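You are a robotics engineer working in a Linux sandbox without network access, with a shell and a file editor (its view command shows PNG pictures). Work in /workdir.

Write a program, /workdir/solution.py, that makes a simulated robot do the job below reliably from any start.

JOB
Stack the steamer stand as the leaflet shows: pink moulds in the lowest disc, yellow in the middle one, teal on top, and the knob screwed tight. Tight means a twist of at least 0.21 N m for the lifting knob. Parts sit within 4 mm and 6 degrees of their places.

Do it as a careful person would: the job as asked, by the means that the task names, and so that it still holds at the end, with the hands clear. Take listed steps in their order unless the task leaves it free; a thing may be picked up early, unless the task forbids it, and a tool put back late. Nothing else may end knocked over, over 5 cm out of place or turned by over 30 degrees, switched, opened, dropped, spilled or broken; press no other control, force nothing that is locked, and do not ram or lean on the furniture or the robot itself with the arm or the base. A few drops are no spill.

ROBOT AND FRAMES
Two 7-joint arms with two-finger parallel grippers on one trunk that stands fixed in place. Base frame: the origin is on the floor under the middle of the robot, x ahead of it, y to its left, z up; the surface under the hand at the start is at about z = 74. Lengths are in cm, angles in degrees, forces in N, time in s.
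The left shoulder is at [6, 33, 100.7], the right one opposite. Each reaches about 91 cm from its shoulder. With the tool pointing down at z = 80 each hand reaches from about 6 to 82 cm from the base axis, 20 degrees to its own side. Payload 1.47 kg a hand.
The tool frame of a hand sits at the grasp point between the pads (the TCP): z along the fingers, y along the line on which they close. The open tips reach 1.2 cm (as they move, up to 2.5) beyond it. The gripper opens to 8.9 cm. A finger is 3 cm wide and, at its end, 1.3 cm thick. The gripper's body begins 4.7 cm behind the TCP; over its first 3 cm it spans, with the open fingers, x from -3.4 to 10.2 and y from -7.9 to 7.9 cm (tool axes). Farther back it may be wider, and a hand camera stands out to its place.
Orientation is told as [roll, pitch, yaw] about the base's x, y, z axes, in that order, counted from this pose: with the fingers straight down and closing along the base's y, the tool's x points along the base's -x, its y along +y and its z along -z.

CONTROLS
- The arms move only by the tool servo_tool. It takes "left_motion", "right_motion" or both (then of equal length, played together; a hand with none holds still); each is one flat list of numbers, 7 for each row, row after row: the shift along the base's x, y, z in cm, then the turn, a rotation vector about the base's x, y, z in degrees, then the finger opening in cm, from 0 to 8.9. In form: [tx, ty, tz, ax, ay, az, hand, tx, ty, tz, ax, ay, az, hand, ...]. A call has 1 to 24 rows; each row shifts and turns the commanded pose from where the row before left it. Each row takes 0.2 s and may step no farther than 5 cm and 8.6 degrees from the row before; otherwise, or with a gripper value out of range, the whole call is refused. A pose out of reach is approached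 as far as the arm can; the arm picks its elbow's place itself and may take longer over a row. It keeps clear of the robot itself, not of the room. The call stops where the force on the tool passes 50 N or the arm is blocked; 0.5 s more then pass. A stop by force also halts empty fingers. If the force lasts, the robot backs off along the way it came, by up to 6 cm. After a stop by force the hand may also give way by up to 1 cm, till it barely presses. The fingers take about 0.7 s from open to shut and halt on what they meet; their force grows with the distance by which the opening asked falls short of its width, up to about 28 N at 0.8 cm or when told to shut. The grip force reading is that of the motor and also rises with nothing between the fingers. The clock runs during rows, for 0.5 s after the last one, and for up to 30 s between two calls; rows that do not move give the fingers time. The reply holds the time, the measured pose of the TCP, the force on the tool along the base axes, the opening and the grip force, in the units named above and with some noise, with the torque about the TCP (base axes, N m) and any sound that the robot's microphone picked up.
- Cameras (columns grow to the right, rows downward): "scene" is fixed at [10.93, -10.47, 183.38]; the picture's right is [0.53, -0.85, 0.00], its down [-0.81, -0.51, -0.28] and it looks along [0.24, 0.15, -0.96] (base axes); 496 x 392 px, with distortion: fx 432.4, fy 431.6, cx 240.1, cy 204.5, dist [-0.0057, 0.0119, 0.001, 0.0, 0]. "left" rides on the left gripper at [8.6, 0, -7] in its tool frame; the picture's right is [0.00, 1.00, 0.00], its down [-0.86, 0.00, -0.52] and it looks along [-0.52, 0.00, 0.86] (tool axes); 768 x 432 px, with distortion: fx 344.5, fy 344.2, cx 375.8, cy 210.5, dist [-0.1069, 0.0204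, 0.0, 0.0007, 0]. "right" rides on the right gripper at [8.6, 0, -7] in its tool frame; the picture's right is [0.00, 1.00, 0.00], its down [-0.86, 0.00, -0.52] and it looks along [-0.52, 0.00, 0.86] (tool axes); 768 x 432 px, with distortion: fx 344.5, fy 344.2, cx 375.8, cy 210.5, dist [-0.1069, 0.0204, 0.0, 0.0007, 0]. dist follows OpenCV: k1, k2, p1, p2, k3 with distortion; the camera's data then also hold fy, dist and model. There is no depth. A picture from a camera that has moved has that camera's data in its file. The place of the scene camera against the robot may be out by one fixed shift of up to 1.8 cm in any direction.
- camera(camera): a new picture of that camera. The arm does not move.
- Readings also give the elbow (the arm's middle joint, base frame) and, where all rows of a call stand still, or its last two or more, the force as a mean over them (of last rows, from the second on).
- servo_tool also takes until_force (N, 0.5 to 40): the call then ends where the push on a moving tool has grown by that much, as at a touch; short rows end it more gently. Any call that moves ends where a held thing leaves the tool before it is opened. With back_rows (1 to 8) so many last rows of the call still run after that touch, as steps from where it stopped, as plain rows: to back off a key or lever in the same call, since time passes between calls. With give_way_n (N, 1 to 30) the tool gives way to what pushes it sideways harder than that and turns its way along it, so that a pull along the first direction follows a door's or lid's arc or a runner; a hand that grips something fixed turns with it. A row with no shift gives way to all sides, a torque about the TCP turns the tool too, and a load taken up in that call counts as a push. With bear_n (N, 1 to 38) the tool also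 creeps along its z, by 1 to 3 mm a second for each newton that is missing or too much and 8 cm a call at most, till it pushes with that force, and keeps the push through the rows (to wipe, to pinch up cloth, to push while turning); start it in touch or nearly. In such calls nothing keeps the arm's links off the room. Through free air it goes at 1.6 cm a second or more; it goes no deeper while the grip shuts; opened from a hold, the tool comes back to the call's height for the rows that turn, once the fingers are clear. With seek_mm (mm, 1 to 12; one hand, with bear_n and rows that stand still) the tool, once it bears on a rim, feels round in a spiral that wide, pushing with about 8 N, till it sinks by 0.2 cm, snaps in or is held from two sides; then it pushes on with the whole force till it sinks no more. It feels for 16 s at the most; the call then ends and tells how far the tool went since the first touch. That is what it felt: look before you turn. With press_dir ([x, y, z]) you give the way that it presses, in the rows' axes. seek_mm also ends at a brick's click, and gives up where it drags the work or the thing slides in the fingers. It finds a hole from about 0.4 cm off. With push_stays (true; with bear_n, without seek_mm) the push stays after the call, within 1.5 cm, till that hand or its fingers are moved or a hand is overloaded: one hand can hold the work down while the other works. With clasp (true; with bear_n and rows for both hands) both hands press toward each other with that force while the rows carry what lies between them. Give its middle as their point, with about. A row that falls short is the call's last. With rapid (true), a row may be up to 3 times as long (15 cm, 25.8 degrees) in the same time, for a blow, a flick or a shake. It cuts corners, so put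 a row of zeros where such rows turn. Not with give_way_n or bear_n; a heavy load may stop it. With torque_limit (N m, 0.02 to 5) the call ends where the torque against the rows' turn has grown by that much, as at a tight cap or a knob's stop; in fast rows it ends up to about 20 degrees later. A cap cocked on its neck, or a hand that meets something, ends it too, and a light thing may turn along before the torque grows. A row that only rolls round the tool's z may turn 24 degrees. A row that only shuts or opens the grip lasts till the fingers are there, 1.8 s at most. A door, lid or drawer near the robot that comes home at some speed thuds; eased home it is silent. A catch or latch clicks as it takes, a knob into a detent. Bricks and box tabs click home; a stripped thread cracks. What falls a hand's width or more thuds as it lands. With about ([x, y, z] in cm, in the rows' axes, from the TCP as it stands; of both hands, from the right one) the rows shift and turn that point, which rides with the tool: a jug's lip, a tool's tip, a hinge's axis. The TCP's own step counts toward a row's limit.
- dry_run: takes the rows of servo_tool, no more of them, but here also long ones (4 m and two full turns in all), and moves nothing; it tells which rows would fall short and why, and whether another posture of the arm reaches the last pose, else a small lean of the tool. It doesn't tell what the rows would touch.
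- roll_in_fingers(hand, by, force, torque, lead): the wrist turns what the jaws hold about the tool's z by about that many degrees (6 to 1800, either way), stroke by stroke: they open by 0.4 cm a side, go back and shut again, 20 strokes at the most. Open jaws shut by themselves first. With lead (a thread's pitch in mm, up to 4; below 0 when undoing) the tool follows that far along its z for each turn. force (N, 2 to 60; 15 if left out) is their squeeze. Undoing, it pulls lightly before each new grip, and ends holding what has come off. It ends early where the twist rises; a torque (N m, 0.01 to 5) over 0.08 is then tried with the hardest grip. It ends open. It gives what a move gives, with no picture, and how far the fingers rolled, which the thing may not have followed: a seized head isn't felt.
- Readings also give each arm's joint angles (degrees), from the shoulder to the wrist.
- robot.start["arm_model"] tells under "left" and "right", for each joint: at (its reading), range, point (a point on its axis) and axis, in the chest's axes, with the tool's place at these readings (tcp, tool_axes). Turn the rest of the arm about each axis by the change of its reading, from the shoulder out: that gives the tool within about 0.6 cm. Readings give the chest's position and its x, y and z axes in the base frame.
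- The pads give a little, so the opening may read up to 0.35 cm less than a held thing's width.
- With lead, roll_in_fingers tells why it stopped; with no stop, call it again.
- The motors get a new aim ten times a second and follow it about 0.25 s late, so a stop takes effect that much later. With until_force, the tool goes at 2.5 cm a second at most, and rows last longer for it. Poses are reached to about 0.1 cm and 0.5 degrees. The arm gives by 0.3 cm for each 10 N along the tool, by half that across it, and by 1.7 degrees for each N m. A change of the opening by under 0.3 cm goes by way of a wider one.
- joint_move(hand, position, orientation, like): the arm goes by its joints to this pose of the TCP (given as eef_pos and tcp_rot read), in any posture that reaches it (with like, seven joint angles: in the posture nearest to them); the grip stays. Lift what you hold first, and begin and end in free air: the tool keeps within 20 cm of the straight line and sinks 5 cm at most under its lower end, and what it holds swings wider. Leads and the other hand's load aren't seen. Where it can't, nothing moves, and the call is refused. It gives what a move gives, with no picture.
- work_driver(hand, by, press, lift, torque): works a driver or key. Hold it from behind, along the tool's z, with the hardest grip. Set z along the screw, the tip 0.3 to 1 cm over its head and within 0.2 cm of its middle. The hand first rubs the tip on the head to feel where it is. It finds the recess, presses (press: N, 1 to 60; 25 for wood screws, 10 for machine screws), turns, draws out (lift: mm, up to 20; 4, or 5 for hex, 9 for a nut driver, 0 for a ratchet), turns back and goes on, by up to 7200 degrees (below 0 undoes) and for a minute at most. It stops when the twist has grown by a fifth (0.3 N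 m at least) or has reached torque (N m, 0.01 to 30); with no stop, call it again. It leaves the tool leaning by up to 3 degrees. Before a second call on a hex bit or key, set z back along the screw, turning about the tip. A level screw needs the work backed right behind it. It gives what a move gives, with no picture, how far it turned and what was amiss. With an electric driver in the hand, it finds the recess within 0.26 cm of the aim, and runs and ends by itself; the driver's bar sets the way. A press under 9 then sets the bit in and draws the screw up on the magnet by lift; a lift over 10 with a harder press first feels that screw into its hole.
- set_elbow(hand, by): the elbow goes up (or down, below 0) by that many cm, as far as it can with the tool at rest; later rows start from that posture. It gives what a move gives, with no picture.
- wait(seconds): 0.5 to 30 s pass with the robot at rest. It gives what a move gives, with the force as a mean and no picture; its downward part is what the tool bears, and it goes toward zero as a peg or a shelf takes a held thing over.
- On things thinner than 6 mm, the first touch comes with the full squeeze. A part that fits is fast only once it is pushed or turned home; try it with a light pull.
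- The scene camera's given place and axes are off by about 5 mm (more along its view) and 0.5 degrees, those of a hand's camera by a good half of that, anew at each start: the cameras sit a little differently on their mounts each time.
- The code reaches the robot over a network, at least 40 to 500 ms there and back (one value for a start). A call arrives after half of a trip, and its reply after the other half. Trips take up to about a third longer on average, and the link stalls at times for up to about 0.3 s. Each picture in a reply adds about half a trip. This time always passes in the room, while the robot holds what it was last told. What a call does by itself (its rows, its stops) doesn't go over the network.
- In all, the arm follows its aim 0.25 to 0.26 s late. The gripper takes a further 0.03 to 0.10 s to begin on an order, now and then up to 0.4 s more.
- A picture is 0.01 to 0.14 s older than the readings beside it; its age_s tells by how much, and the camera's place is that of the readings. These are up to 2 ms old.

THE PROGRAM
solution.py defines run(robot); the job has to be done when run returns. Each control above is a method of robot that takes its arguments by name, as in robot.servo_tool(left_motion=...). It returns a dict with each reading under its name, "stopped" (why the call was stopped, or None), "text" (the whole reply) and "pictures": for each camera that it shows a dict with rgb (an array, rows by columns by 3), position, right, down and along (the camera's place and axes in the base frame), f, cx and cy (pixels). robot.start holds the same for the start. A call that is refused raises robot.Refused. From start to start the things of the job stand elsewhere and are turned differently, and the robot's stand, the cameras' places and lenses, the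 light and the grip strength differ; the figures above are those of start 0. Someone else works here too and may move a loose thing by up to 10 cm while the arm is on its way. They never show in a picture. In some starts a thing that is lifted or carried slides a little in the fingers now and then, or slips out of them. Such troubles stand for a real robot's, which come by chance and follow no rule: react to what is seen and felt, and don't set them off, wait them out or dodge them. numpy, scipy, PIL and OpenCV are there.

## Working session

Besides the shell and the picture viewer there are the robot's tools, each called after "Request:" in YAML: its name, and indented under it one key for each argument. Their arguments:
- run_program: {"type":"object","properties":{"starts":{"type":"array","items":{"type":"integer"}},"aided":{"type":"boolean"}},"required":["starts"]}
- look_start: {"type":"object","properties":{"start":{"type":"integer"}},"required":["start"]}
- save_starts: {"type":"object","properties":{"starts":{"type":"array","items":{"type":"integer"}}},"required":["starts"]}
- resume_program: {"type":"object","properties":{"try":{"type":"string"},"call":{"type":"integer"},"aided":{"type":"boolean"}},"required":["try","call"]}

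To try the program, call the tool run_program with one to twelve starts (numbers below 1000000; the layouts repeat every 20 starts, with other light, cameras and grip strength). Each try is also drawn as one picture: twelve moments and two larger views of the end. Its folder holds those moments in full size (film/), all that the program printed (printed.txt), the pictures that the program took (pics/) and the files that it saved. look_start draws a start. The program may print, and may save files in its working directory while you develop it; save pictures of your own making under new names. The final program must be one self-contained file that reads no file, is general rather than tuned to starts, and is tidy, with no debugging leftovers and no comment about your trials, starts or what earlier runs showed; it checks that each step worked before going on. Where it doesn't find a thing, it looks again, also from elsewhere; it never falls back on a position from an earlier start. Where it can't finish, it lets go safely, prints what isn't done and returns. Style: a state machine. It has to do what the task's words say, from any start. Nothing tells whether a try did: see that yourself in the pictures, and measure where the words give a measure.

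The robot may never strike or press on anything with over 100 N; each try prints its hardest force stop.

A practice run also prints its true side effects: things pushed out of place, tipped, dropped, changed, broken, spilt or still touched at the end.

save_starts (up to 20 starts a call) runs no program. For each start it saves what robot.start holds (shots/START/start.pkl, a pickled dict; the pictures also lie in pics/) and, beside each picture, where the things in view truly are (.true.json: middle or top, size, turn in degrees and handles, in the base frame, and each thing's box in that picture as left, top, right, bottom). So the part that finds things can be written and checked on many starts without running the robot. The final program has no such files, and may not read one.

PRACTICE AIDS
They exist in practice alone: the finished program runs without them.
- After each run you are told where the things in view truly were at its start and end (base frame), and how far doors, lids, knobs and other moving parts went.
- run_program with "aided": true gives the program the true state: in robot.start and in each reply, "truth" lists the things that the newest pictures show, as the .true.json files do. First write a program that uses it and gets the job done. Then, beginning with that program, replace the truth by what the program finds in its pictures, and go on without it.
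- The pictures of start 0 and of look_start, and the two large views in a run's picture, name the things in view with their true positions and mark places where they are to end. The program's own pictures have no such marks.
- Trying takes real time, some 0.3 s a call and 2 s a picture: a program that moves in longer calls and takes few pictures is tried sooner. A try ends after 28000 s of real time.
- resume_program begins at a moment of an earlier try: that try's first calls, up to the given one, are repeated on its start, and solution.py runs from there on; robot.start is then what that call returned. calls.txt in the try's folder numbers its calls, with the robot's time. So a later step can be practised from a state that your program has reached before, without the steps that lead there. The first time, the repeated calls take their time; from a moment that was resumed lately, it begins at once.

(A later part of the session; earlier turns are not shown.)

```bash
cd /workdir/dev; cat motion.py plan.py
```

```text
# ---------------------------------------------------------------- the arms
#
# An aim is x, y, z, roll, pitch, yaw of a tool. Its yaw runs on beyond a full turn, so that it
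# also tells which way round the wrist has to go.

TOOL_DOWN = np.diag([-1.0, 1.0, -1.0])
RAISE = np.array([0.0, 0.0, 1.0, 0.0, 0.0, 0.0])
ROW_SHIFT, ROW_TURN, MOVING_ROWS = 4.5, 8.3, 23
WRIST_BACK, WRIST_ASIDE = 24.7, 7.6
MAX_STRETCH, MAX_WINDING = 64.3, 165.0
PALM = 4.7
TRAVEL_Z = TABLE_Z + LEG_H + ROD_H + 6.0


def tool_pose(aim):
    return pose_at(aim[:3], Rotation.from_euler("xyz", aim[3:], degrees=True).as_matrix() @ TOOL_DOWN)


def aim_of(pose):
    return np.r_[pose[:3, 3], Rotation.from_matrix(pose[:3, :3] @ TOOL_DOWN).as_euler("xyz", degrees=True)]


def holding_aim(grip, place, yaw):
    """The aim with this yaw that stands a part, whose pose in the tool is grip, upright on the place."""
    x, y, z = TOOL_DOWN @ grip[:3, 2]
    aim = np.r_[0.0, 0.0, 0.0, math.degrees(math.atan2(y, z)), -math.degrees(math.asin(x)), yaw]
    aim[:3] = place - carry(tool_pose(aim), grip[:3, 3])
    return aim


def body_boxes(opening):
    """The gripper's body, its camera and the wrist as (low corner, high corner) in the tool frame."""
    half, knuckle = max(opening / 2 + 3.45, 5.3), tip_reach(opening) - 4.1
    return [((-3.4, -half, -7.7), (3.4, half, -PALM)), ((-5.2, -5.2, -30.0), (5.2, 5.2, -7.7)),
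            ((3.4, -6.0, -7.7), (10.2, 6.0, -PALM)), ((3.4, -6.0, -13.0), (12.5, 6.0, -7.7)),
            ((-1.8, half - 2.0, -PALM), (1.8, half, knuckle)), ((-1.8, -half, -PALM), (1.8, 2.0 - half, knuckle))]


def clearance(aim, opening, obstacles, held=None):
    """The gap between the hand with what it holds and the nearest obstacle point or the table."""
    tool = tool_pose(aim)
    body = np.array(body_boxes(opening))
    middles, halves = body.mean(1), (body[:, 1] - body[:, 0]) / 2
    gap = (carry(tool, middles)[:, 2] - halves @ np.abs(tool[2, :3])).min() - TABLE_Z - TRAY_RIM
    points = carry(np.linalg.inv(tool), obstacles[np.abs(obstacles - aim[:3]).max(1) < 28])
    boxes = np.vstack([body, finger_boxes(opening)])
    beyond = np.abs(points[:, None] - boxes.mean(1)) - (boxes[:, 1] - boxes[:, 0]) / 2
    gaps = np.linalg.norm(np.maximum(beyond, 0), axis=2) + np.minimum(beyond.max(2), 0)
    gap = gaps.min(initial=gap)
    if held:
        x, y, z = carry(np.linalg.inv(held.pose), points).T
        gap = np.maximum(np.hypot(x, y) - held.radius, np.maximum(-z, z - KINDS[held.kind].height)).min(initial=gap)
    return float(gap)


def eased(start, end, row_shift):
    """The aims after each row of a straight move that starts and ends gently."""
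    change = end - start
    turned = np.linalg.norm(change[3:5]) + abs(change[5])
    need = max(np.linalg.norm(change[:3]) / row_shift, turned / ROW_TURN)
    for count in itertools.count(1):
        rows = np.arange(count) + 0.5
        speeds = np.minimum(np.minimum(rows, count - rows) / 2.5, 1.0)
        if speeds.sum() >= need:
            break
    if count > MOVING_ROWS:
        return eased(start, start + change / 2, row_shift) + eased(start + change / 2, end, row_shift)
    return [[start + change * share for share in np.cumsum(speeds) / speeds.sum()]]


class Arm:
    """One arm with its gripper and camera. Every move tells whether it ran to its end."""

    def __init__(self, robot, name, side):
        self.robot, self.name, self.side = robot, name, side
        self.reply = robot.start
        self.shoulder = np.add(robot.start["chest position"], robot.start["arm_model"][name]["point"][1])
        self.opening, self.held, self.mount = WIDE_OPEN, None, np.zeros(6)
        self.take_aim_from_readings()
        self.tool_in_camera = np.linalg.inv(told_pose(robot.start["pictures"][name])) @ tool_pose(self.aim)

    def read(self, what):
        return np.asarray(self.reply[f"{self.name}_{what}"], float)

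    def winding(self, aim):
        """About the angle of the last joint at this aim."""
        return self.side * (aim[5] - bearing(aim[:3] - self.shoulder)) - 180.0

    def wound(self, aim, near=0.0):
        """The same pose with the whole turns that bring the last joint nearest to the given angle."""
        return np.r_[aim[:5], aim[5] + 360 * self.side * round((near - self.winding(aim)) / 360)]

    def aim_at(self, position, winding, pitch=0.0):
        return np.r_[position, 0.0, pitch, bearing(np.subtract(position, self.shoulder)) + self.side * (winding + 180.0)]

    def stretch(self, aim):
        """How far the wrist would be from the shoulder."""
        along = tool_pose(aim)[:3, 2]
        back = self.shoulder - aim[:3] + WRIST_BACK * along
        return math.hypot(back @ along, np.linalg.norm(np.cross(back, along)) - WRIST_ASIDE)

    def strain(self, aim):
        """A cost for coming near the arm's limits; infinite beyond them."""
        winding, stretch = abs(self.winding(aim)), self.stretch(aim)
        if winding > MAX_WINDING or stretch > MAX_STRETCH:
            return math.inf
        return max(winding - 135, 0) / 10 + max(stretch - 60, 0)

    def measured(self):
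        return self.wound(np.r_[self.read("eef_pos"), self.read("tcp_rot")], self.read("joint angles")[6])

    def take_aim_from_readings(self):
        self.aim = self.measured()

    def holds(self):
        return float(self.read("opening")) > self.opening + 0.2 and float(self.read("gripper_force")) > 2.5

    def play(self, aims, **options):
        rows, before = [], self.aim
        for aim in aims:
            turned = Rotation.from_matrix(tool_pose(aim)[:3, :3] @ tool_pose(before)[:3, :3].T)
            rows += [*(aim - before)[:3], *turned.as_rotvec(degrees=True), self.opening]
            before = aim
        self.reply = self.robot.servo_tool(**{f"{self.name}_motion": [float(v) for v in rows]}, **options)
        if self.reply["stopped"] or "approached as far as" in self.reply["text"]:
            self.take_aim_from_readings()
            return False
        self.aim = before
        return True

    def move(self, *waypoints, row_shift=ROW_SHIFT):
        calls, start = [[]], self.aim
        for end in waypoints:
            for leg in eased(start, end, row_shift) if np.abs(end - start).max() > 0.01 else []:
                if len(calls[-1]) + len(leg) > MOVING_ROWS:
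                    calls.append([])
                calls[-1] += leg
            start = end
        return all(self.play(aims + aims[-1:]) for aims in calls if aims)

    def settle(self, goal, tolerance):
        """Move to the goal and take up what friction in the joints leaves over."""
        if not self.move(goal, row_shift=3.0):
            return False
        for _ in range(3):
            error = goal - self.measured()
            error[5] = wrap(error[5])
            if np.linalg.norm(error[:3]) < tolerance:
                break
            if not self.play([self.aim + 0.8 * error] * 2):
                return False
        return True

    def feel(self, change, force, row_shift):
        """Move by the change, but stop at a touch."""
        count = min(max(math.ceil(np.linalg.norm(change[:3]) / row_shift), 1), MOVING_ROWS)
        aims = [self.aim + change * (row + 1) / count for row in range(count)]
        return self.play(aims + aims[-1:], until_force=force)

    def set_fingers(self, opening):
        self.opening = opening
        self.play([self.aim])

    def raise_elbow(self):
        """Bring an elbow that has swung far aside back up."""
        aside = np.cross(UP, heading(bearing(self.aim[:3] - self.shoulder))) @ (self.read("elbow") - self.shoulder)
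        if abs(aside) > 18:
            self.reply = self.robot.set_elbow(hand=self.name, by=8)
            self.take_aim_from_readings()

    def routes(self, goal):
        """Ways to the goal, the plainest first: across at a safe height, if need be nearer to the shoulder."""
        if apart(self.aim, goal) < 4 and abs(goal[5] - self.aim[5]) < 20:
            yield [goal]
        for level, pulls in itertools.product((TRAVEL_Z, TRAVEL_Z + 5), itertools.product((0, 18), repeat=2)):
            ends = []
            for aim, pull in zip((self.aim, goal), pulls):
                back = aim - pull * np.r_[heading(bearing(aim[:3] - self.shoulder)), 0, 0, 0]
                ends.append([back + RAISE * min(3, max(level - aim[2], 0))] * (pull > 0) + [back + RAISE * max(level - aim[2], 0)])
            yield ends[0] + ends[1][::-1] + [goal]

    def travel(self, goal, obstacles):
        """Go to the goal by the first route that is clear and within reach, or else by the clearest."""
        def room(aim):
            return min(clearance(aim, self.opening, obstacles, self.held), 5 * (MAX_STRETCH + 0.5 - self.stretch(aim)))

        wanted, best = min(2.5, room(self.aim) - 0.2, room(goal) - 0.2), (-math.inf, None)
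        for route in self.routes(goal):
            least = min(room(aim) for start, end in zip([self.aim] + route, route)
                        for leg in eased(start, end, 3.0) for aim in leg)
            best = max(best, (least, route), key=lambda entry: entry[0])
            if least >= wanted:
                break
        if best[0] < min(wanted, 0.3) or not self.move(*best[1]):
            return False
        self.raise_elbow()
        return True

    def look(self):
        picture = self.robot.camera(camera=self.name)["pictures"][self.name]
        return View(picture, told_pose(picture) @ self.tool_in_camera, float(self.read("opening")), self.mount)
# ---------------------------------------------------------------- the stack

PLATE_Z = TABLE_Z + LEG_H
ROD_TOP = PLATE_Z + ROD_H
ANY_YAW = tuple(range(0, 360, 15))
Target = namedtuple("Target", "place yaws hole on_stack")


class Stack:
    """The stand and what is on it so far. Tier 0 is the stand's own plate."""

    def __init__(self, pose):
        self.centre, self.turns = pose[:2, 3], [bearing(pose[:3, 0])]
        self.filled, self.sleeves = [set()], 0

    @property
    def top(self):
        return len(self.turns) - 1

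    def pose(self, tier):
        return pose_at((*self.centre, PLATE_Z + tier * TIER_H), turn(self.turns[tier] * UP))

    def shape(self, tier):
        return plate_shape(self.filled[tier], self.sleeves > tier, ROD_H - tier * TIER_H)

    def blockers(self, lowest=0):
        return [(self.pose(tier), self.shape(tier).solids) for tier in range(lowest, self.top + 1)]

    def points(self, rod=True):
        """Points on the stack, for keeping the hand clear."""
        parts = [Part("disc", self.pose(tier)) for tier in range(self.top + 1)]
        parts += [Part("pink", self.pose(self.top) @ pose_at(hole_place(hole))) for hole in self.filled[-1]]
        heights = np.arange(ROD_TOP, PLATE_Z, -1.0) if rod else []
        return np.vstack([part.points() for part in parts] + [ring(ROD_R, z, 6) + (*self.centre, 0) for z in heights])

    def needs(self):
        """The kind of part that the leaflet asks for next."""
        if len(self.filled[-1]) < 4:
            return COLOURS[self.top]
        if self.top == len(COLOURS) - 1:
            return "knob"
        return "disc" if self.sleeves > self.top else "sleeve"

    def proper_turn(self, tier):
        """Each disc is turned an eighth against the plate below it."""
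        return self.turns[0] + 45.0 * tier

    def misturn(self, tier):
        return wrap(self.turns[tier] - self.proper_turn(tier), 90)

    def target(self, hole=None):
        """Where the next part's foot belongs, and the yaws of the tool that suit it."""
        plate = self.pose(self.top)
        if hole is None:
            return Target(carry(plate, UP * (TIER_H if self.sleeves > self.top else HUB_H)), ANY_YAW, None, True)
        outward = self.turns[-1] + 90 * hole
        return Target(carry(plate, hole_place(hole)), (outward, outward + 180), hole, True)

    def targets(self):
        return [self.target(hole) for hole in range(4) if hole not in self.filled[-1]] or [self.target()]

    def add(self, part, hole):
        if part.kind == "disc":
            self.turns.append(bearing(part.pose[:3, 0]))
            self.filled.append(set())
        elif part.kind == "sleeve":
            self.sleeves += 1
        elif hole is not None:
            self.filled[-1].add(hole)

    def locate(self, view, blockers=()):
        """Measure the top tier anew; if it has been moved, the tiers below have gone with it."""
        shape, pose = self.shape(self.top), self.pose(self.top)
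        steps = itertools.product((-0.4, -0.2, 0.0, 0.2, 0.4), (-0.4, -0.2, 0.0, 0.2, 0.4), range(-8, 9, 2))
        fit = best_fit(view, shape, [nudged(pose, (x, y, 0, 0, 0, yaw)) for x, y, yaw in steps], SEATED, blockers)
        if fit.quality < 0.6:
            hub = TIER_H if self.sleeves > self.top else HUB_H
            found = [refine(view, shape, pose_at((*other.pose[:2, 3], pose[2, 3]), other.pose[:3, :3]), SEATED, blockers)
                     for other in find_plates(view, shape, pose[2, 3], hub, 360, blockers)]
            fit = max(found + [fit], key=lambda fit: fit.quality)
        if fit.quality < 0.5 or fit.share < 0.2:
            return False
        turned = wrap(bearing(fit.pose[:3, 0]) - self.turns[-1])
        for tier in range(self.top + 1) if apart(fit.pose[:2, 3], self.centre) > 1 else [self.top]:
            self.turns[tier] += turned
        self.centre = fit.pose[:2, 3]
        return True


# ---------------------------------------------------------------- choosing grasps

# The width between the pads and the opening that squeezes it; then, above the part's foot,
# the middle of the pads' contact, the finger tips, and the lowest that a tip's corner may come.
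Hold = namedtuple("Hold", "width squeeze middle tips lowest leans")
LEANS = (0, -10, 10, -20, 20, 30, 40, 50)
HOLDS = {"sleeve": Hold(3.3, 2.5, 2.3, 1.6, 1.0, LEANS), "knob": Hold(3.1, 2.3, 2.3, 1.5, 1.0, LEANS),
         "disc": Hold(3.3, 2.5, 1.05, 0.55, 0.5, LEANS[:5]),
         **{colour: Hold(5.3, 4.55, 2.55, 1.9, 1.5, LEANS[:6]) for colour in COLOURS}}
PLAY = 1.5
HOVER = 6.5
Choice = namedtuple("Choice", "cost aim")
NO_CHOICE = Choice(math.inf, None)


def nominal_grip(kind, lean):
    """The pose in the tool frame of a part that is gripped with the tool leaning by so much."""
    hold, slope = HOLDS[kind], math.radians(lean)
    beyond = min(hold.middle - hold.tips, (hold.middle - hold.lowest - 1.5 * abs(math.sin(slope))) / math.cos(slope))
    tool = tool_pose([0, 0, hold.middle, 0, lean, 0])
    return np.linalg.inv(tool @ pose_at((0, 0, beyond - tip_reach(hold.width))))


def backed(aim, distance):
    return aim - distance * np.r_[tool_pose(aim)[:3, 2], 0, 0, 0]


def raised_to(aim, z):
    return aim + RAISE * max(z - aim[2], 0)


def best_of(arm, kind, aims, way_in, obstacles, near_yaw):
    """The aim, each with its way in, that keeps best within reach and clear of the obstacles."""
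    best = NO_CHOICE
    for aim in map(arm.wound, aims):
        cost = max(arm.strain(aim), arm.strain(way_in(aim))) + 0.006 * abs(aim[5] - near_yaw)
        if cost < best.cost:
            gap = min(clearance(at, HOLDS[kind].width + PLAY, obstacles) for at in (aim, way_in(aim)))
            cost += 3 * max(1.5 - gap, 0) ** 2 + 0.3 * max(3 - gap, 0) if gap > 0.1 else math.inf
        if cost < best.cost:
            best = Choice(cost, aim)
    return best


def best_pick(arm, part, lean, obstacles, near_yaw):
    tool = np.linalg.inv(nominal_grip(part.kind, lean))
    aims = [aim_of(part.pose @ pose_at((0, 0, 0), turn(UP * (yaw - bearing(part.pose[:3, 0])))) @ tool) for yaw in ANY_YAW]
    return best_of(arm, part.kind, aims, lambda aim: backed(aim, HOVER), obstacles, near_yaw)


def above_rod(aim, centre):
    """The aim, raised if need be so that the palm stays off the top of the rod."""
    tool = tool_pose(aim)
    depth = carry(np.linalg.inv(tool), (*centre, ROD_TOP))[2]
    return aim + RAISE * max(-PALM + 0.45 - depth, 0) / -tool[2, 2]


def best_place(arm, held, target, obstacles, near_yaw):
    aims = [holding_aim(held.pose, target.place, yaw) for yaw in target.yaws]
    if target.on_stack and target.hole is None:
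        aims = [above_rod(aim, target.place[:2]) for aim in aims]
    return best_of(arm, held.kind, aims, lambda aim: raised_to(aim, TRAVEL_Z), obstacles, near_yaw)
```

```bash
cd /workdir/dev; cat task.py
```

```text
# ---------------------------------------------------------------- the job

KNOB_TORQUE, KNOB_PITCH_MM = 0.3, 1.0
PATIENCE = 90
Errand = namedtuple("Errand", "cost arm part lean target pick")
NO_ERRAND = Errand(math.inf, None, None, 0, None, None)


class State(Enum):
    SURVEY = auto()
    FIND_STAND = auto()
    CALIBRATE = auto()
    PLAN = auto()
    SEARCH = auto()
    APPROACH = auto()
    GRASP = auto()
    CARRY = auto()
    AIM = auto()
    SEAT = auto()
    THREAD = auto()
    SET_DOWN = auto()
    RELEASE = auto()
    CHECK = auto()
    TURN_DISC = auto()
    LOST = auto()
    SCREW = auto()
    GIVE_UP = auto()
    CLEAR = auto()
    END = auto()


class Job:
    """The state machine. Each state is the method of its name and returns the next state."""

    def __init__(self, robot):
        self.robot = robot
        self.arms = [Arm(robot, "left", 1), Arm(robot, "right", -1)]
        self.uncalibrated = list(self.arms)
        self.survey_views, self.parts, self.vacated = [], [], []
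        self.leaflet = self.stack = self.errand = self.target = self.goal = self.part = None
        self.searched, self.patience = 0, PATIENCE

    def run(self):
        state = State.SURVEY
        while state is not State.END:
            self.patience -= 1
            if self.patience == 0:
                state = State.GIVE_UP
            try:
                state = getattr(self, state.name.lower())()
            except self.robot.Refused as refusal:
                print(f"{state.name}: the robot refused a call: {refusal}")
                state = {State.GIVE_UP: State.CLEAR, State.CLEAR: State.END}.get(state, State.GIVE_UP)

    # ------------------------------------------------------------ what is where

    def obstacles(self, without=None, rod=True):
        clouds = [part.points() for part in self.parts if part is not without]
        clouds += [leaflet_points(self.leaflet)] if self.leaflet is not None else []
        clouds += [self.stack.points(rod)] if self.stack else []
        return np.vstack(clouds + [np.zeros((0, 3))])

    def note_parts(self, view, blockers=()):
        """Bring the list of loose parts up to date with a picture."""
        blockers = [*blockers, *self.stack.blockers()]

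        def gone(part):
            in_sight = view.sees(part.points(), blockers).mean() > 0.9 and np.linalg.norm(part.place - view.eye) < 36
            if not in_sight or leaflet_hides(self.leaflet, view.eye, part.place):
                return False
            return kind_of(view, part.shape, refine(view, part.shape, part.pose, FLAT, blockers), blockers) != part.kind

        self.parts = [part for part in self.parts if not gone(part)]
        for part in find_parts(view, self.leaflet, blockers):
            rivals = [old for old in self.parts if old.overlaps(part)]
            on_stand = apart(part.place, self.stack.centre) < PLATE_R + part.radius - 2.5
            if not on_stand and (part.kind == "disc" or all(old.kind != "disc" for old in rivals)):
                self.parts = [old for old in self.parts if old not in rivals] + [part]

    def go(self, arm, goal, without=None):
        """Send a hand somewhere, with the other one out of its way."""
        for other in self.arms:
            if other is not arm and apart(other.aim, goal) < 42 or other is not arm and other.aim[1] * other.side < 20:
                self.park(other)
        self.arm = arm
        return arm.travel(goal, self.obstacles(without))

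    def park(self, arm):
        place = np.r_[arm.shoulder[:2] + (28.0, 6.0 * arm.side), TRAVEL_Z + 3]
        return arm.travel(arm.aim_at(place, np.clip(arm.winding(arm.aim), -140, 140)), self.obstacles())

    def lookout(self, arm, point, winding):
        """An aim high over the point, or as near to that as the arm reaches."""
        away = np.subtract(point[:2], arm.shoulder[:2])
        place = arm.shoulder[:2] + away * min(1.0, 63.0 / np.linalg.norm(away))
        return arm.aim_at((*place, TRAVEL_Z + 1), winding)

    # ------------------------------------------------------------ getting to know the table

    def survey(self):
        for arm in self.arms:
            for ahead, aside, z, pitch in ((28.0, 3.0, 104.0, 0.0), (48.0, 5.0, 100.0, -10.0)):
                goal = arm.aim_at(np.r_[arm.shoulder[:2] + (ahead, aside * arm.side), z], -155.0, pitch)
                if arm.move(goal):
                    arm.raise_elbow()
                self.survey_views.append((arm, arm.look()))
            arm.move(arm.aim_at(np.r_[arm.shoulder[:2] + (28.0, 6.0 * arm.side), 100.0], -140.0))
        self.leaflet = find_leaflet([view for _, view in self.survey_views])
        return State.FIND_STAND if self.leaflet is not None else State.GIVE_UP

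    def sight_stand(self, view):
        """The best fit of the bare stand in a picture."""
        fits = [fit for fit in find_plates(view, plate_shape(rod=ROD_H), PLATE_Z, HUB_H)
                if fit.pose[2, 3] > PLATE_Z - 0.9 and fit.quality > 0.6 and fit.share > 0.3]
        return max(fits, key=lambda fit: fit.quality, default=None)

    def find_stand(self):
        """Look for the stand from several places round where it is likely to be."""
        arm = self.arm
        middle = self.stack.centre if self.stack else carry(self.leaflet, (-24.0, 0.0, 0.0))[:2]
        for (x, y), winding in itertools.product(((0, 0), (-4, 12), (-4, -12), (-12, 0)), (-140, 0, 140)):
            if not self.go(arm, self.lookout(arm, middle + (x, y), winding) + 3 * RAISE):
                continue
            view = arm.look()
            if self.stack is None and (fit := self.sight_stand(view)):
                self.stack = Stack(fit.pose)
            if self.stack and self.stack.locate(view, self.held_blockers(view)):
                return State.CALIBRATE if self.uncalibrated else State.CARRY if arm.held else State.PLAN
        return State.GIVE_UP

    def calibrate(self):
        """Find how a camera sits on its hand, from pictures of the stand taken from four sides."""
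        arm, sightings = self.uncalibrated[0], []
        for winding in (-135, -45, 45, 135):
            if self.go(arm, self.lookout(arm, self.stack.centre, winding)):
                view = arm.look()
                if fit := self.sight_stand(view):
                    sightings.append((view, fit))
                    self.stack = Stack(fit.pose)
        if len(sightings) < 3:
            return State.FIND_STAND
        mount, misfit = fit_mount(sightings, self.stack.shape(0))
        if misfit > 1.0:
            return State.CALIBRATE
        arm.mount = mount
        self.stack.locate(sightings[-1][0])
        self.survey_views += [(arm, view) for view, _ in sightings]
        self.uncalibrated.remove(arm)
        if self.uncalibrated:
            return State.CALIBRATE
        for arm, view in self.survey_views:
            view.remount(arm.mount)
        self.leaflet = find_leaflet([view for _, view in self.survey_views[:4]])
        for _, view in self.survey_views[::-1]:
            self.note_parts(view)
        return State.PLAN

    def search(self):
        """Look over the table from the next of many places."""
        spots = list(itertools.product((-140, 140, 0), ((30, 0), (55, 8), (42, -22), (40, 20), (62, 0)), self.arms))
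        winding, (ahead, aside), arm = spots[self.searched % len(spots)]
        self.searched += 1
        if self.go(arm, self.lookout(arm, arm.shoulder[:2] + (ahead, aside * arm.side), winding) + 4 * RAISE):
            self.note_parts(arm.look())
        return State.PLAN

    # ------------------------------------------------------------ choosing what to do next

    def best_errand(self, part, target):
        """The cheapest way for either hand to take the part to the target."""
        best, around_pick = NO_ERRAND, self.obstacles(part)
        around_place = self.obstacles(part, rod=target.hole is not None or not target.on_stack)
        leans = (0,) if part.kind == "knob" and target.on_stack else HOLDS[part.kind].leans
        for lean, arm in itertools.product(leans, self.arms):
            cost = 0.05 * abs(lean) + 0.5 * (arm is not self.arm) + 0.2 * max(-arm.side * (part.place[1] - self.stack.centre[1]), 0)
            if cost < best.cost and apart(part.place, arm.shoulder) < 72 + 0.45 * abs(lean):
                held = Part(part.kind, nominal_grip(part.kind, lean))
                place = best_place(arm, held, target, around_place, arm.aim_at(target.place, 0)[5])
                if cost + place.cost < best.cost:
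                    pick = best_pick(arm, part, lean, around_pick, place.aim[5])
                    if cost + place.cost + pick.cost < best.cost:
                        best = Errand(cost + place.cost + pick.cost, arm, part, lean, target, pick.aim)
        return best

    def free_spots(self, kind, without=None):
        """Places that a part at least as large has left and that are still free."""
        radius = KINDS[kind].radius
        return [Target(old.place, ANY_YAW, None, False) for old in self.vacated
                if old.radius > radius - 0.2 and apart(old.place, self.stack.centre) > PLATE_R + radius + 1
                and all(apart(old.place, part.place) > part.radius + radius + 0.5 for part in self.parts if part is not without)]

    def direct_errand(self, parts):
        """Share the parts out among the targets, and begin so that the disc stays in balance."""
        targets, filled = self.stack.targets(), self.stack.filled[-1]
        errands = [[self.best_errand(part, target) for target in targets] for part in parts]
        rows, columns = linear_sum_assignment([[min(errand.cost, 1e3) for errand in row] for row in errands])

        def urgency(errand):
            balances = errand.target is not None and errand.target.hole is not None and (errand.target.hole + 2) % 4 in filled
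            return errand.cost - 100 * balances

        return min((errands[row][column] for row, column in zip(rows, columns)), key=urgency)

    def relay_errand(self, parts):
        """Take a part that no hand can bring to the stack to a free spot from which one can."""
        best = NO_ERRAND
        for part in parts:
            for spot in self.free_spots(part.kind, part):
                onward = min(self.best_errand(Part(part.kind, pose_at(spot.place)), target).cost for target in self.stack.targets())
                if onward < best.cost:
                    errand = self.best_errand(part, spot)
                    best = min(best, errand._replace(cost=errand.cost + onward), key=lambda errand: errand.cost)
        return best

    def plan(self):
        parts = [part for part in self.parts if part.kind == self.stack.needs()]
        if not parts:
            return State.SEARCH
        self.errand = self.direct_errand(parts)
        if self.errand.cost > 12:
            self.errand = min(self.errand, self.relay_errand(parts), key=lambda errand: errand.cost)
        return State.APPROACH if self.errand.cost < math.inf else State.SEARCH

    # ------------------------------------------------------------ picking up

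    def approach(self):
        """Hover over the part and see exactly where it is now."""
        arm, part = self.errand.arm, self.errand.part
        arm.opening = HOLDS[part.kind].width + PLAY
        if not self.go(arm, backed(self.errand.pick, HOVER)):
            return State.PLAN
        before = list(self.parts)
        self.note_parts(arm.look())
        seen = [new for new in self.parts if new not in before and new.kind == part.kind and apart(new.place, part.place) < 2]
        if not seen:
            print(f"The {part.kind} part is not where it was seen; looking for it again.")
            self.parts = [other for other in self.parts if other is not part]
            return State.PLAN
        self.part = seen[0]
        return State.GRASP

    def grasp(self):
        arm, part, lean = self.arm, self.part, self.errand.lean
        aim = best_pick(arm, part, lean, self.obstacles(part), arm.aim[5]).aim
        if aim is None or abs(aim[5] - arm.aim[5]) > 50:
            return State.PLAN
        near = backed(aim, 2.2)
        reached = (arm.move(backed(aim, HOVER)) and arm.settle(near, 0.12) and arm.feel(aim - near, 5.0, 0.5))
        if reached:
            arm.set_fingers(HOLDS[part.kind].squeeze)
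        if not (reached and arm.holds() and abs(arm.read("opening") - HOLDS[part.kind].width) < 0.6):
            print(f"No good grip on the {part.kind} part; trying again.")
            arm.set_fingers(HOLDS[part.kind].width + PLAY)
            arm.move(backed(arm.aim, HOVER))
            return State.PLAN
        arm.held = Part(part.kind, np.linalg.inv(tool_pose(arm.measured())) @ part.pose)
        self.parts.remove(part)
        self.vacated.append(part)
        self.target = self.errand.target
        arm.move(arm.aim + 3.5 * RAISE, row_shift=1.5)
        return State.CARRY

    # ------------------------------------------------------------ carrying and putting down

    def held_blockers(self, view):
        held = self.arm.held
        return [Part(held.kind, view.tool @ held.pose).blocker] if held else []

    def see_held(self, view):
        fit = fit_held(view, self.arm.held)
        if fit.quality > 0.5:
            self.arm.held.pose = np.linalg.inv(view.tool) @ fit.pose
        return fit.quality > 0.5

    def goal_for(self, target):
        """The best aim for putting the held part on the target."""
        arm, held = self.arm, self.arm.held
        if held.kind == "disc" and target.on_stack:
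            turned = bearing((tool_pose(holding_aim(held.pose, target.place, 0)) @ held.pose)[:3, 0])
            target = target._replace(yaws=[self.stack.proper_turn(self.stack.top + 1) - turned + 90 * k for k in range(4)])
        obstacles = self.obstacles(rod=target.hole is not None or not target.on_stack)
        choice = best_place(arm, held, target, obstacles, arm.aim[5])
        if held.kind == "knob" and target.on_stack and (np.abs(held.pose[:2, 3]).max() > 0.4 or held.pose[2, 2] > -0.997):
            return NO_CHOICE
        return choice

    def choose_goal(self):
        """Keep to the target if the held part can be put there; else take another hole or a free spot."""
        planned = self.stack.target(self.target.hole) if self.target.on_stack else self.target
        spots = self.free_spots(self.arm.held.kind)
        if not planned.on_stack:
            groups = [spot for spot in spots if apart(spot.place, planned.place) < 0.1], spots
        else:
            groups = [planned], self.stack.targets(), spots
        for targets in groups:
            options = [(self.goal_for(target), target) for target in targets]
            choice, target = min(options, key=lambda option: option[0].cost, default=(NO_CHOICE, None))
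            if choice.cost < math.inf:
                self.target, self.goal = target, choice.aim
                return True
        return False

    def carry(self):
        arm = self.arm
        if not arm.holds():
            return State.LOST
        if not self.choose_goal():
            return State.GIVE_UP
        above = raised_to(self.goal, TRAVEL_Z)
        if arm.held.kind == "disc":
            beside = [above + np.r_[17.0 * heading(above[5] + side), 0, 0, 0] for side in (-90, 90)]
            above = min(beside, key=lambda aim: arm.stretch(aim) + 3 * max(abs(arm.winding(aim)) - 150, 0)
                        + 10 * max(3 - clearance(aim, arm.opening, self.obstacles(), arm.held), 0))
        return State.AIM if self.go(arm, above) and arm.holds() else State.CARRY

    def aim(self):
        """See the part in the fingers and its place in one picture."""
        arm, before = self.arm, self.goal
        view = arm.look()
        if not self.see_held(view):
            return State.LOST
        if not self.target.on_stack:
            self.note_parts(view, self.held_blockers(view))
        elif not self.stack.locate(view, self.held_blockers(view)):
            return State.FIND_STAND
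        if not self.choose_goal() or apart(self.goal, before) > 2.5 or abs(self.goal[5] - before[5]) > 20:
            return State.CARRY
        return State.SET_DOWN if not self.target.on_stack else State.THREAD if self.target.hole is None else State.SEAT

    def close_in(self, foot_z, tolerance):
        """Bring the held part's foot to this height over its place, look again and correct."""
        arm = self.arm

        def stop():
            foot = carry(tool_pose(self.goal), arm.held.place)
            return self.goal + RAISE * (foot_z - foot[2])

        if not (arm.move(raised_to(self.goal, arm.aim[2])) and arm.move(stop(), row_shift=3.0)):
            return False
        before, view = self.goal, arm.look()
        if not self.see_held(view):
            return False
        if arm.held.kind != "disc" and self.target.on_stack and not self.stack.locate(view, self.held_blockers(view)):
            return False
        if not self.choose_goal() or apart(self.goal, before) > 1.5 or np.abs(self.goal - before)[3:].max() > 10:
            return False
        return arm.settle(stop(), tolerance)

    def back_off(self, why):
        print(f"The {self.arm.held.kind} part {why}; lifting it and trying again.")
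        self.arm.move(raised_to(self.arm.aim, TRAVEL_Z), row_shift=2.0)
        return State.CARRY

    def height_left(self):
        return self.arm.measured()[2] - self.goal[2]

    def swing(self, angle):
        """Turn the hand about the rod, and with it the top disc."""
        arm, centre = self.arm, np.r_[self.stack.centre, 0.0]
        arm.move(np.r_[centre + turn(angle * UP) @ (arm.aim[:3] - centre), arm.aim[3:5], arm.aim[5] + angle])
        self.stack.turns[-1] += angle

    def seat(self):
        """Lower a mould into its hole."""
        if not self.close_in(self.target.place[2] + 2.4, 0.1):
            return self.back_off("is not over its hole")
        self.arm.feel(-RAISE * (self.height_left() - 0.08), 4.0, 0.35)
        if self.height_left() > 0.45 or not self.arm.holds():
            return self.back_off("did not go into its hole")
        if abs(self.stack.misturn(self.stack.top)) > 1.5:
            self.swing(-np.clip(self.stack.misturn(self.stack.top), -8, 8))
        return State.RELEASE

    def thread(self):
        """Lower a sleeve, a disc or the knob onto the rod."""
        arm = self.arm
        if not self.close_in(ROD_TOP + 0.7, 0.06):
            return self.back_off("is not over the rod")
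        arm.feel(-RAISE * min(2.0, self.height_left()), 4.0, 0.15)
        entered = ROD_TOP - carry(tool_pose(arm.measured()), arm.held.place)[2]
        if entered < (0.28 if arm.held.kind == "knob" else 0.6) or not arm.holds():
            return self.back_off("missed the rod")
        if arm.held.kind == "knob":
            return State.SCREW
        for _ in range(4):
            if self.height_left() > 0.25 and arm.holds():
                arm.feel(-RAISE * (self.height_left() - 0.08), 8.0, 0.4)
        return State.RELEASE if self.height_left() < 0.6 else self.back_off("jammed on the rod")

    def set_down(self):
        """Stand the part on a free spot, to be picked up anew."""
        if not self.close_in(self.target.place[2] + 1.5, 0.2):
            return self.back_off("is not over a free spot")
        self.arm.feel(-RAISE * (self.height_left() + 0.4), 2.5, 0.15)
        return State.RELEASE

    def release(self):
        arm = self.arm
        self.part = Part(arm.held.kind, tool_pose(arm.measured()) @ arm.held.pose)
        arm.held = None
        arm.set_fingers(HOLDS[self.part.kind].width + PLAY)
        arm.move(arm.aim + 2 * RAISE, row_shift=1.0)
        if self.target.on_stack:
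            arm.move(raised_to(arm.aim, max(arm.aim[2] + 4.5, ROD_TOP + 3.5)))
            return State.CHECK
        self.parts.append(self.part)
        return State.PLAN

    def check(self):
        """See that the part sits in its place."""
        view, part, stack = self.arm.look(), self.part, self.stack
        expected = pose_at(stack.target(self.target.hole).place, turn(bearing(part.pose[:3, 0]) * UP))
        shape = plate_shape(rod=ROD_TOP - expected[2, 3]) if part.kind == "disc" else part.shape
        blockers = stack.blockers(stack.top) if part.kind != "disc" else []
        steps = itertools.product((-0.3, 0.0, 0.3), (-0.3, 0.0, 0.3), (0.0, 0.3), range(-8, 9, 4))
        fit = best_fit(view, shape, [nudged(expected, (x, y, z, 0, 0, yaw)) for x, y, z, yaw in steps], LOOSE, blockers)
        self.part = Part(part.kind, fit.pose)
        if fit.quality < 0.45 or apart(fit.pose[:3, 3], expected[:3, 3]) > 0.6 or abs(fit.pose[2, 3] - expected[2, 3]) > 0.6 or tilt_of(fit.pose) > 7:
            print(f"The {part.kind} part does not sit in its place.")
            return State.GIVE_UP
        stack.add(self.part, self.target.hole)
        stack.locate(view)
        print(f"Placed: {part.kind}.")
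        self.patience, self.searched = PATIENCE, 0
        return State.TURN_DISC

    def turn_disc(self):
        """If the top disc is out of line, turn it by the part that was just put on."""
        arm, stack, hold = self.arm, self.stack, HOLDS[self.part.kind]
        limit = 2.5 if len(stack.filled[-1]) == 4 else 5.0
        if self.part.kind == "sleeve" or abs(stack.misturn(stack.top)) < limit:
            return State.PLAN
        above, place = arm.aim, stack.target(self.target.hole).place
        if self.target.hole is None:
            place = stack.pose(stack.top)[:3, 3]
        yaw = arm.aim[5] if self.target.hole is None else arm.aim[5] + wrap(bearing(place[:2] - stack.centre) - arm.aim[5], 180)
        aim = holding_aim(nominal_grip(self.part.kind, self.errand.lean), place, yaw) + 0.1 * RAISE
        if arm.move(raised_to(aim, above[2])) and arm.settle(aim + 2.2 * RAISE, 0.1) and arm.feel(-2.2 * RAISE, 4.0, 0.35):
            arm.set_fingers(hold.squeeze)
            self.swing(-np.clip(stack.misturn(stack.top), -10, 10))
            arm.set_fingers(hold.width + PLAY)
        arm.move(raised_to(arm.aim, above[2]), row_shift=2.0)
        return State.TURN_DISC if stack.locate(arm.look()) else State.FIND_STAND

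    def lost(self):
        """The part has left the fingers: see where it has landed."""
        arm = self.arm
        print(f"The {arm.held.kind} part has slipped out; looking for it.")
        arm.held = None
        arm.set_fingers(WIDE_OPEN)
        arm.move(raised_to(arm.aim, TRAVEL_Z))
        self.note_parts(arm.look())
        return State.PLAN

    # ------------------------------------------------------------ finishing

    def screw(self):
        arm = self.arm
        arm.held = None
        for _ in range(5):
            arm.reply = self.robot.roll_in_fingers(hand=arm.name, by=1800, force=15, torque=KNOB_TORQUE, lead=KNOB_PITCH_MM)
            arm.take_aim_from_readings()
            if arm.reply["stopped"]:
                break
        arm.set_fingers(HOLDS["knob"].width + PLAY)
        arm.move(arm.aim + 4 * RAISE, row_shift=1.5)
        arm.look()
        return State.CLEAR

    def give_up(self):
        print(f"Not done: stopped at the {self.stack.needs() if self.stack else 'stand'}.")
        return State.CLEAR

    def clear(self):
        for arm in self.arms:
            self.park(arm)
        return State.END


def run(robot):
    Job(robot).run()
```

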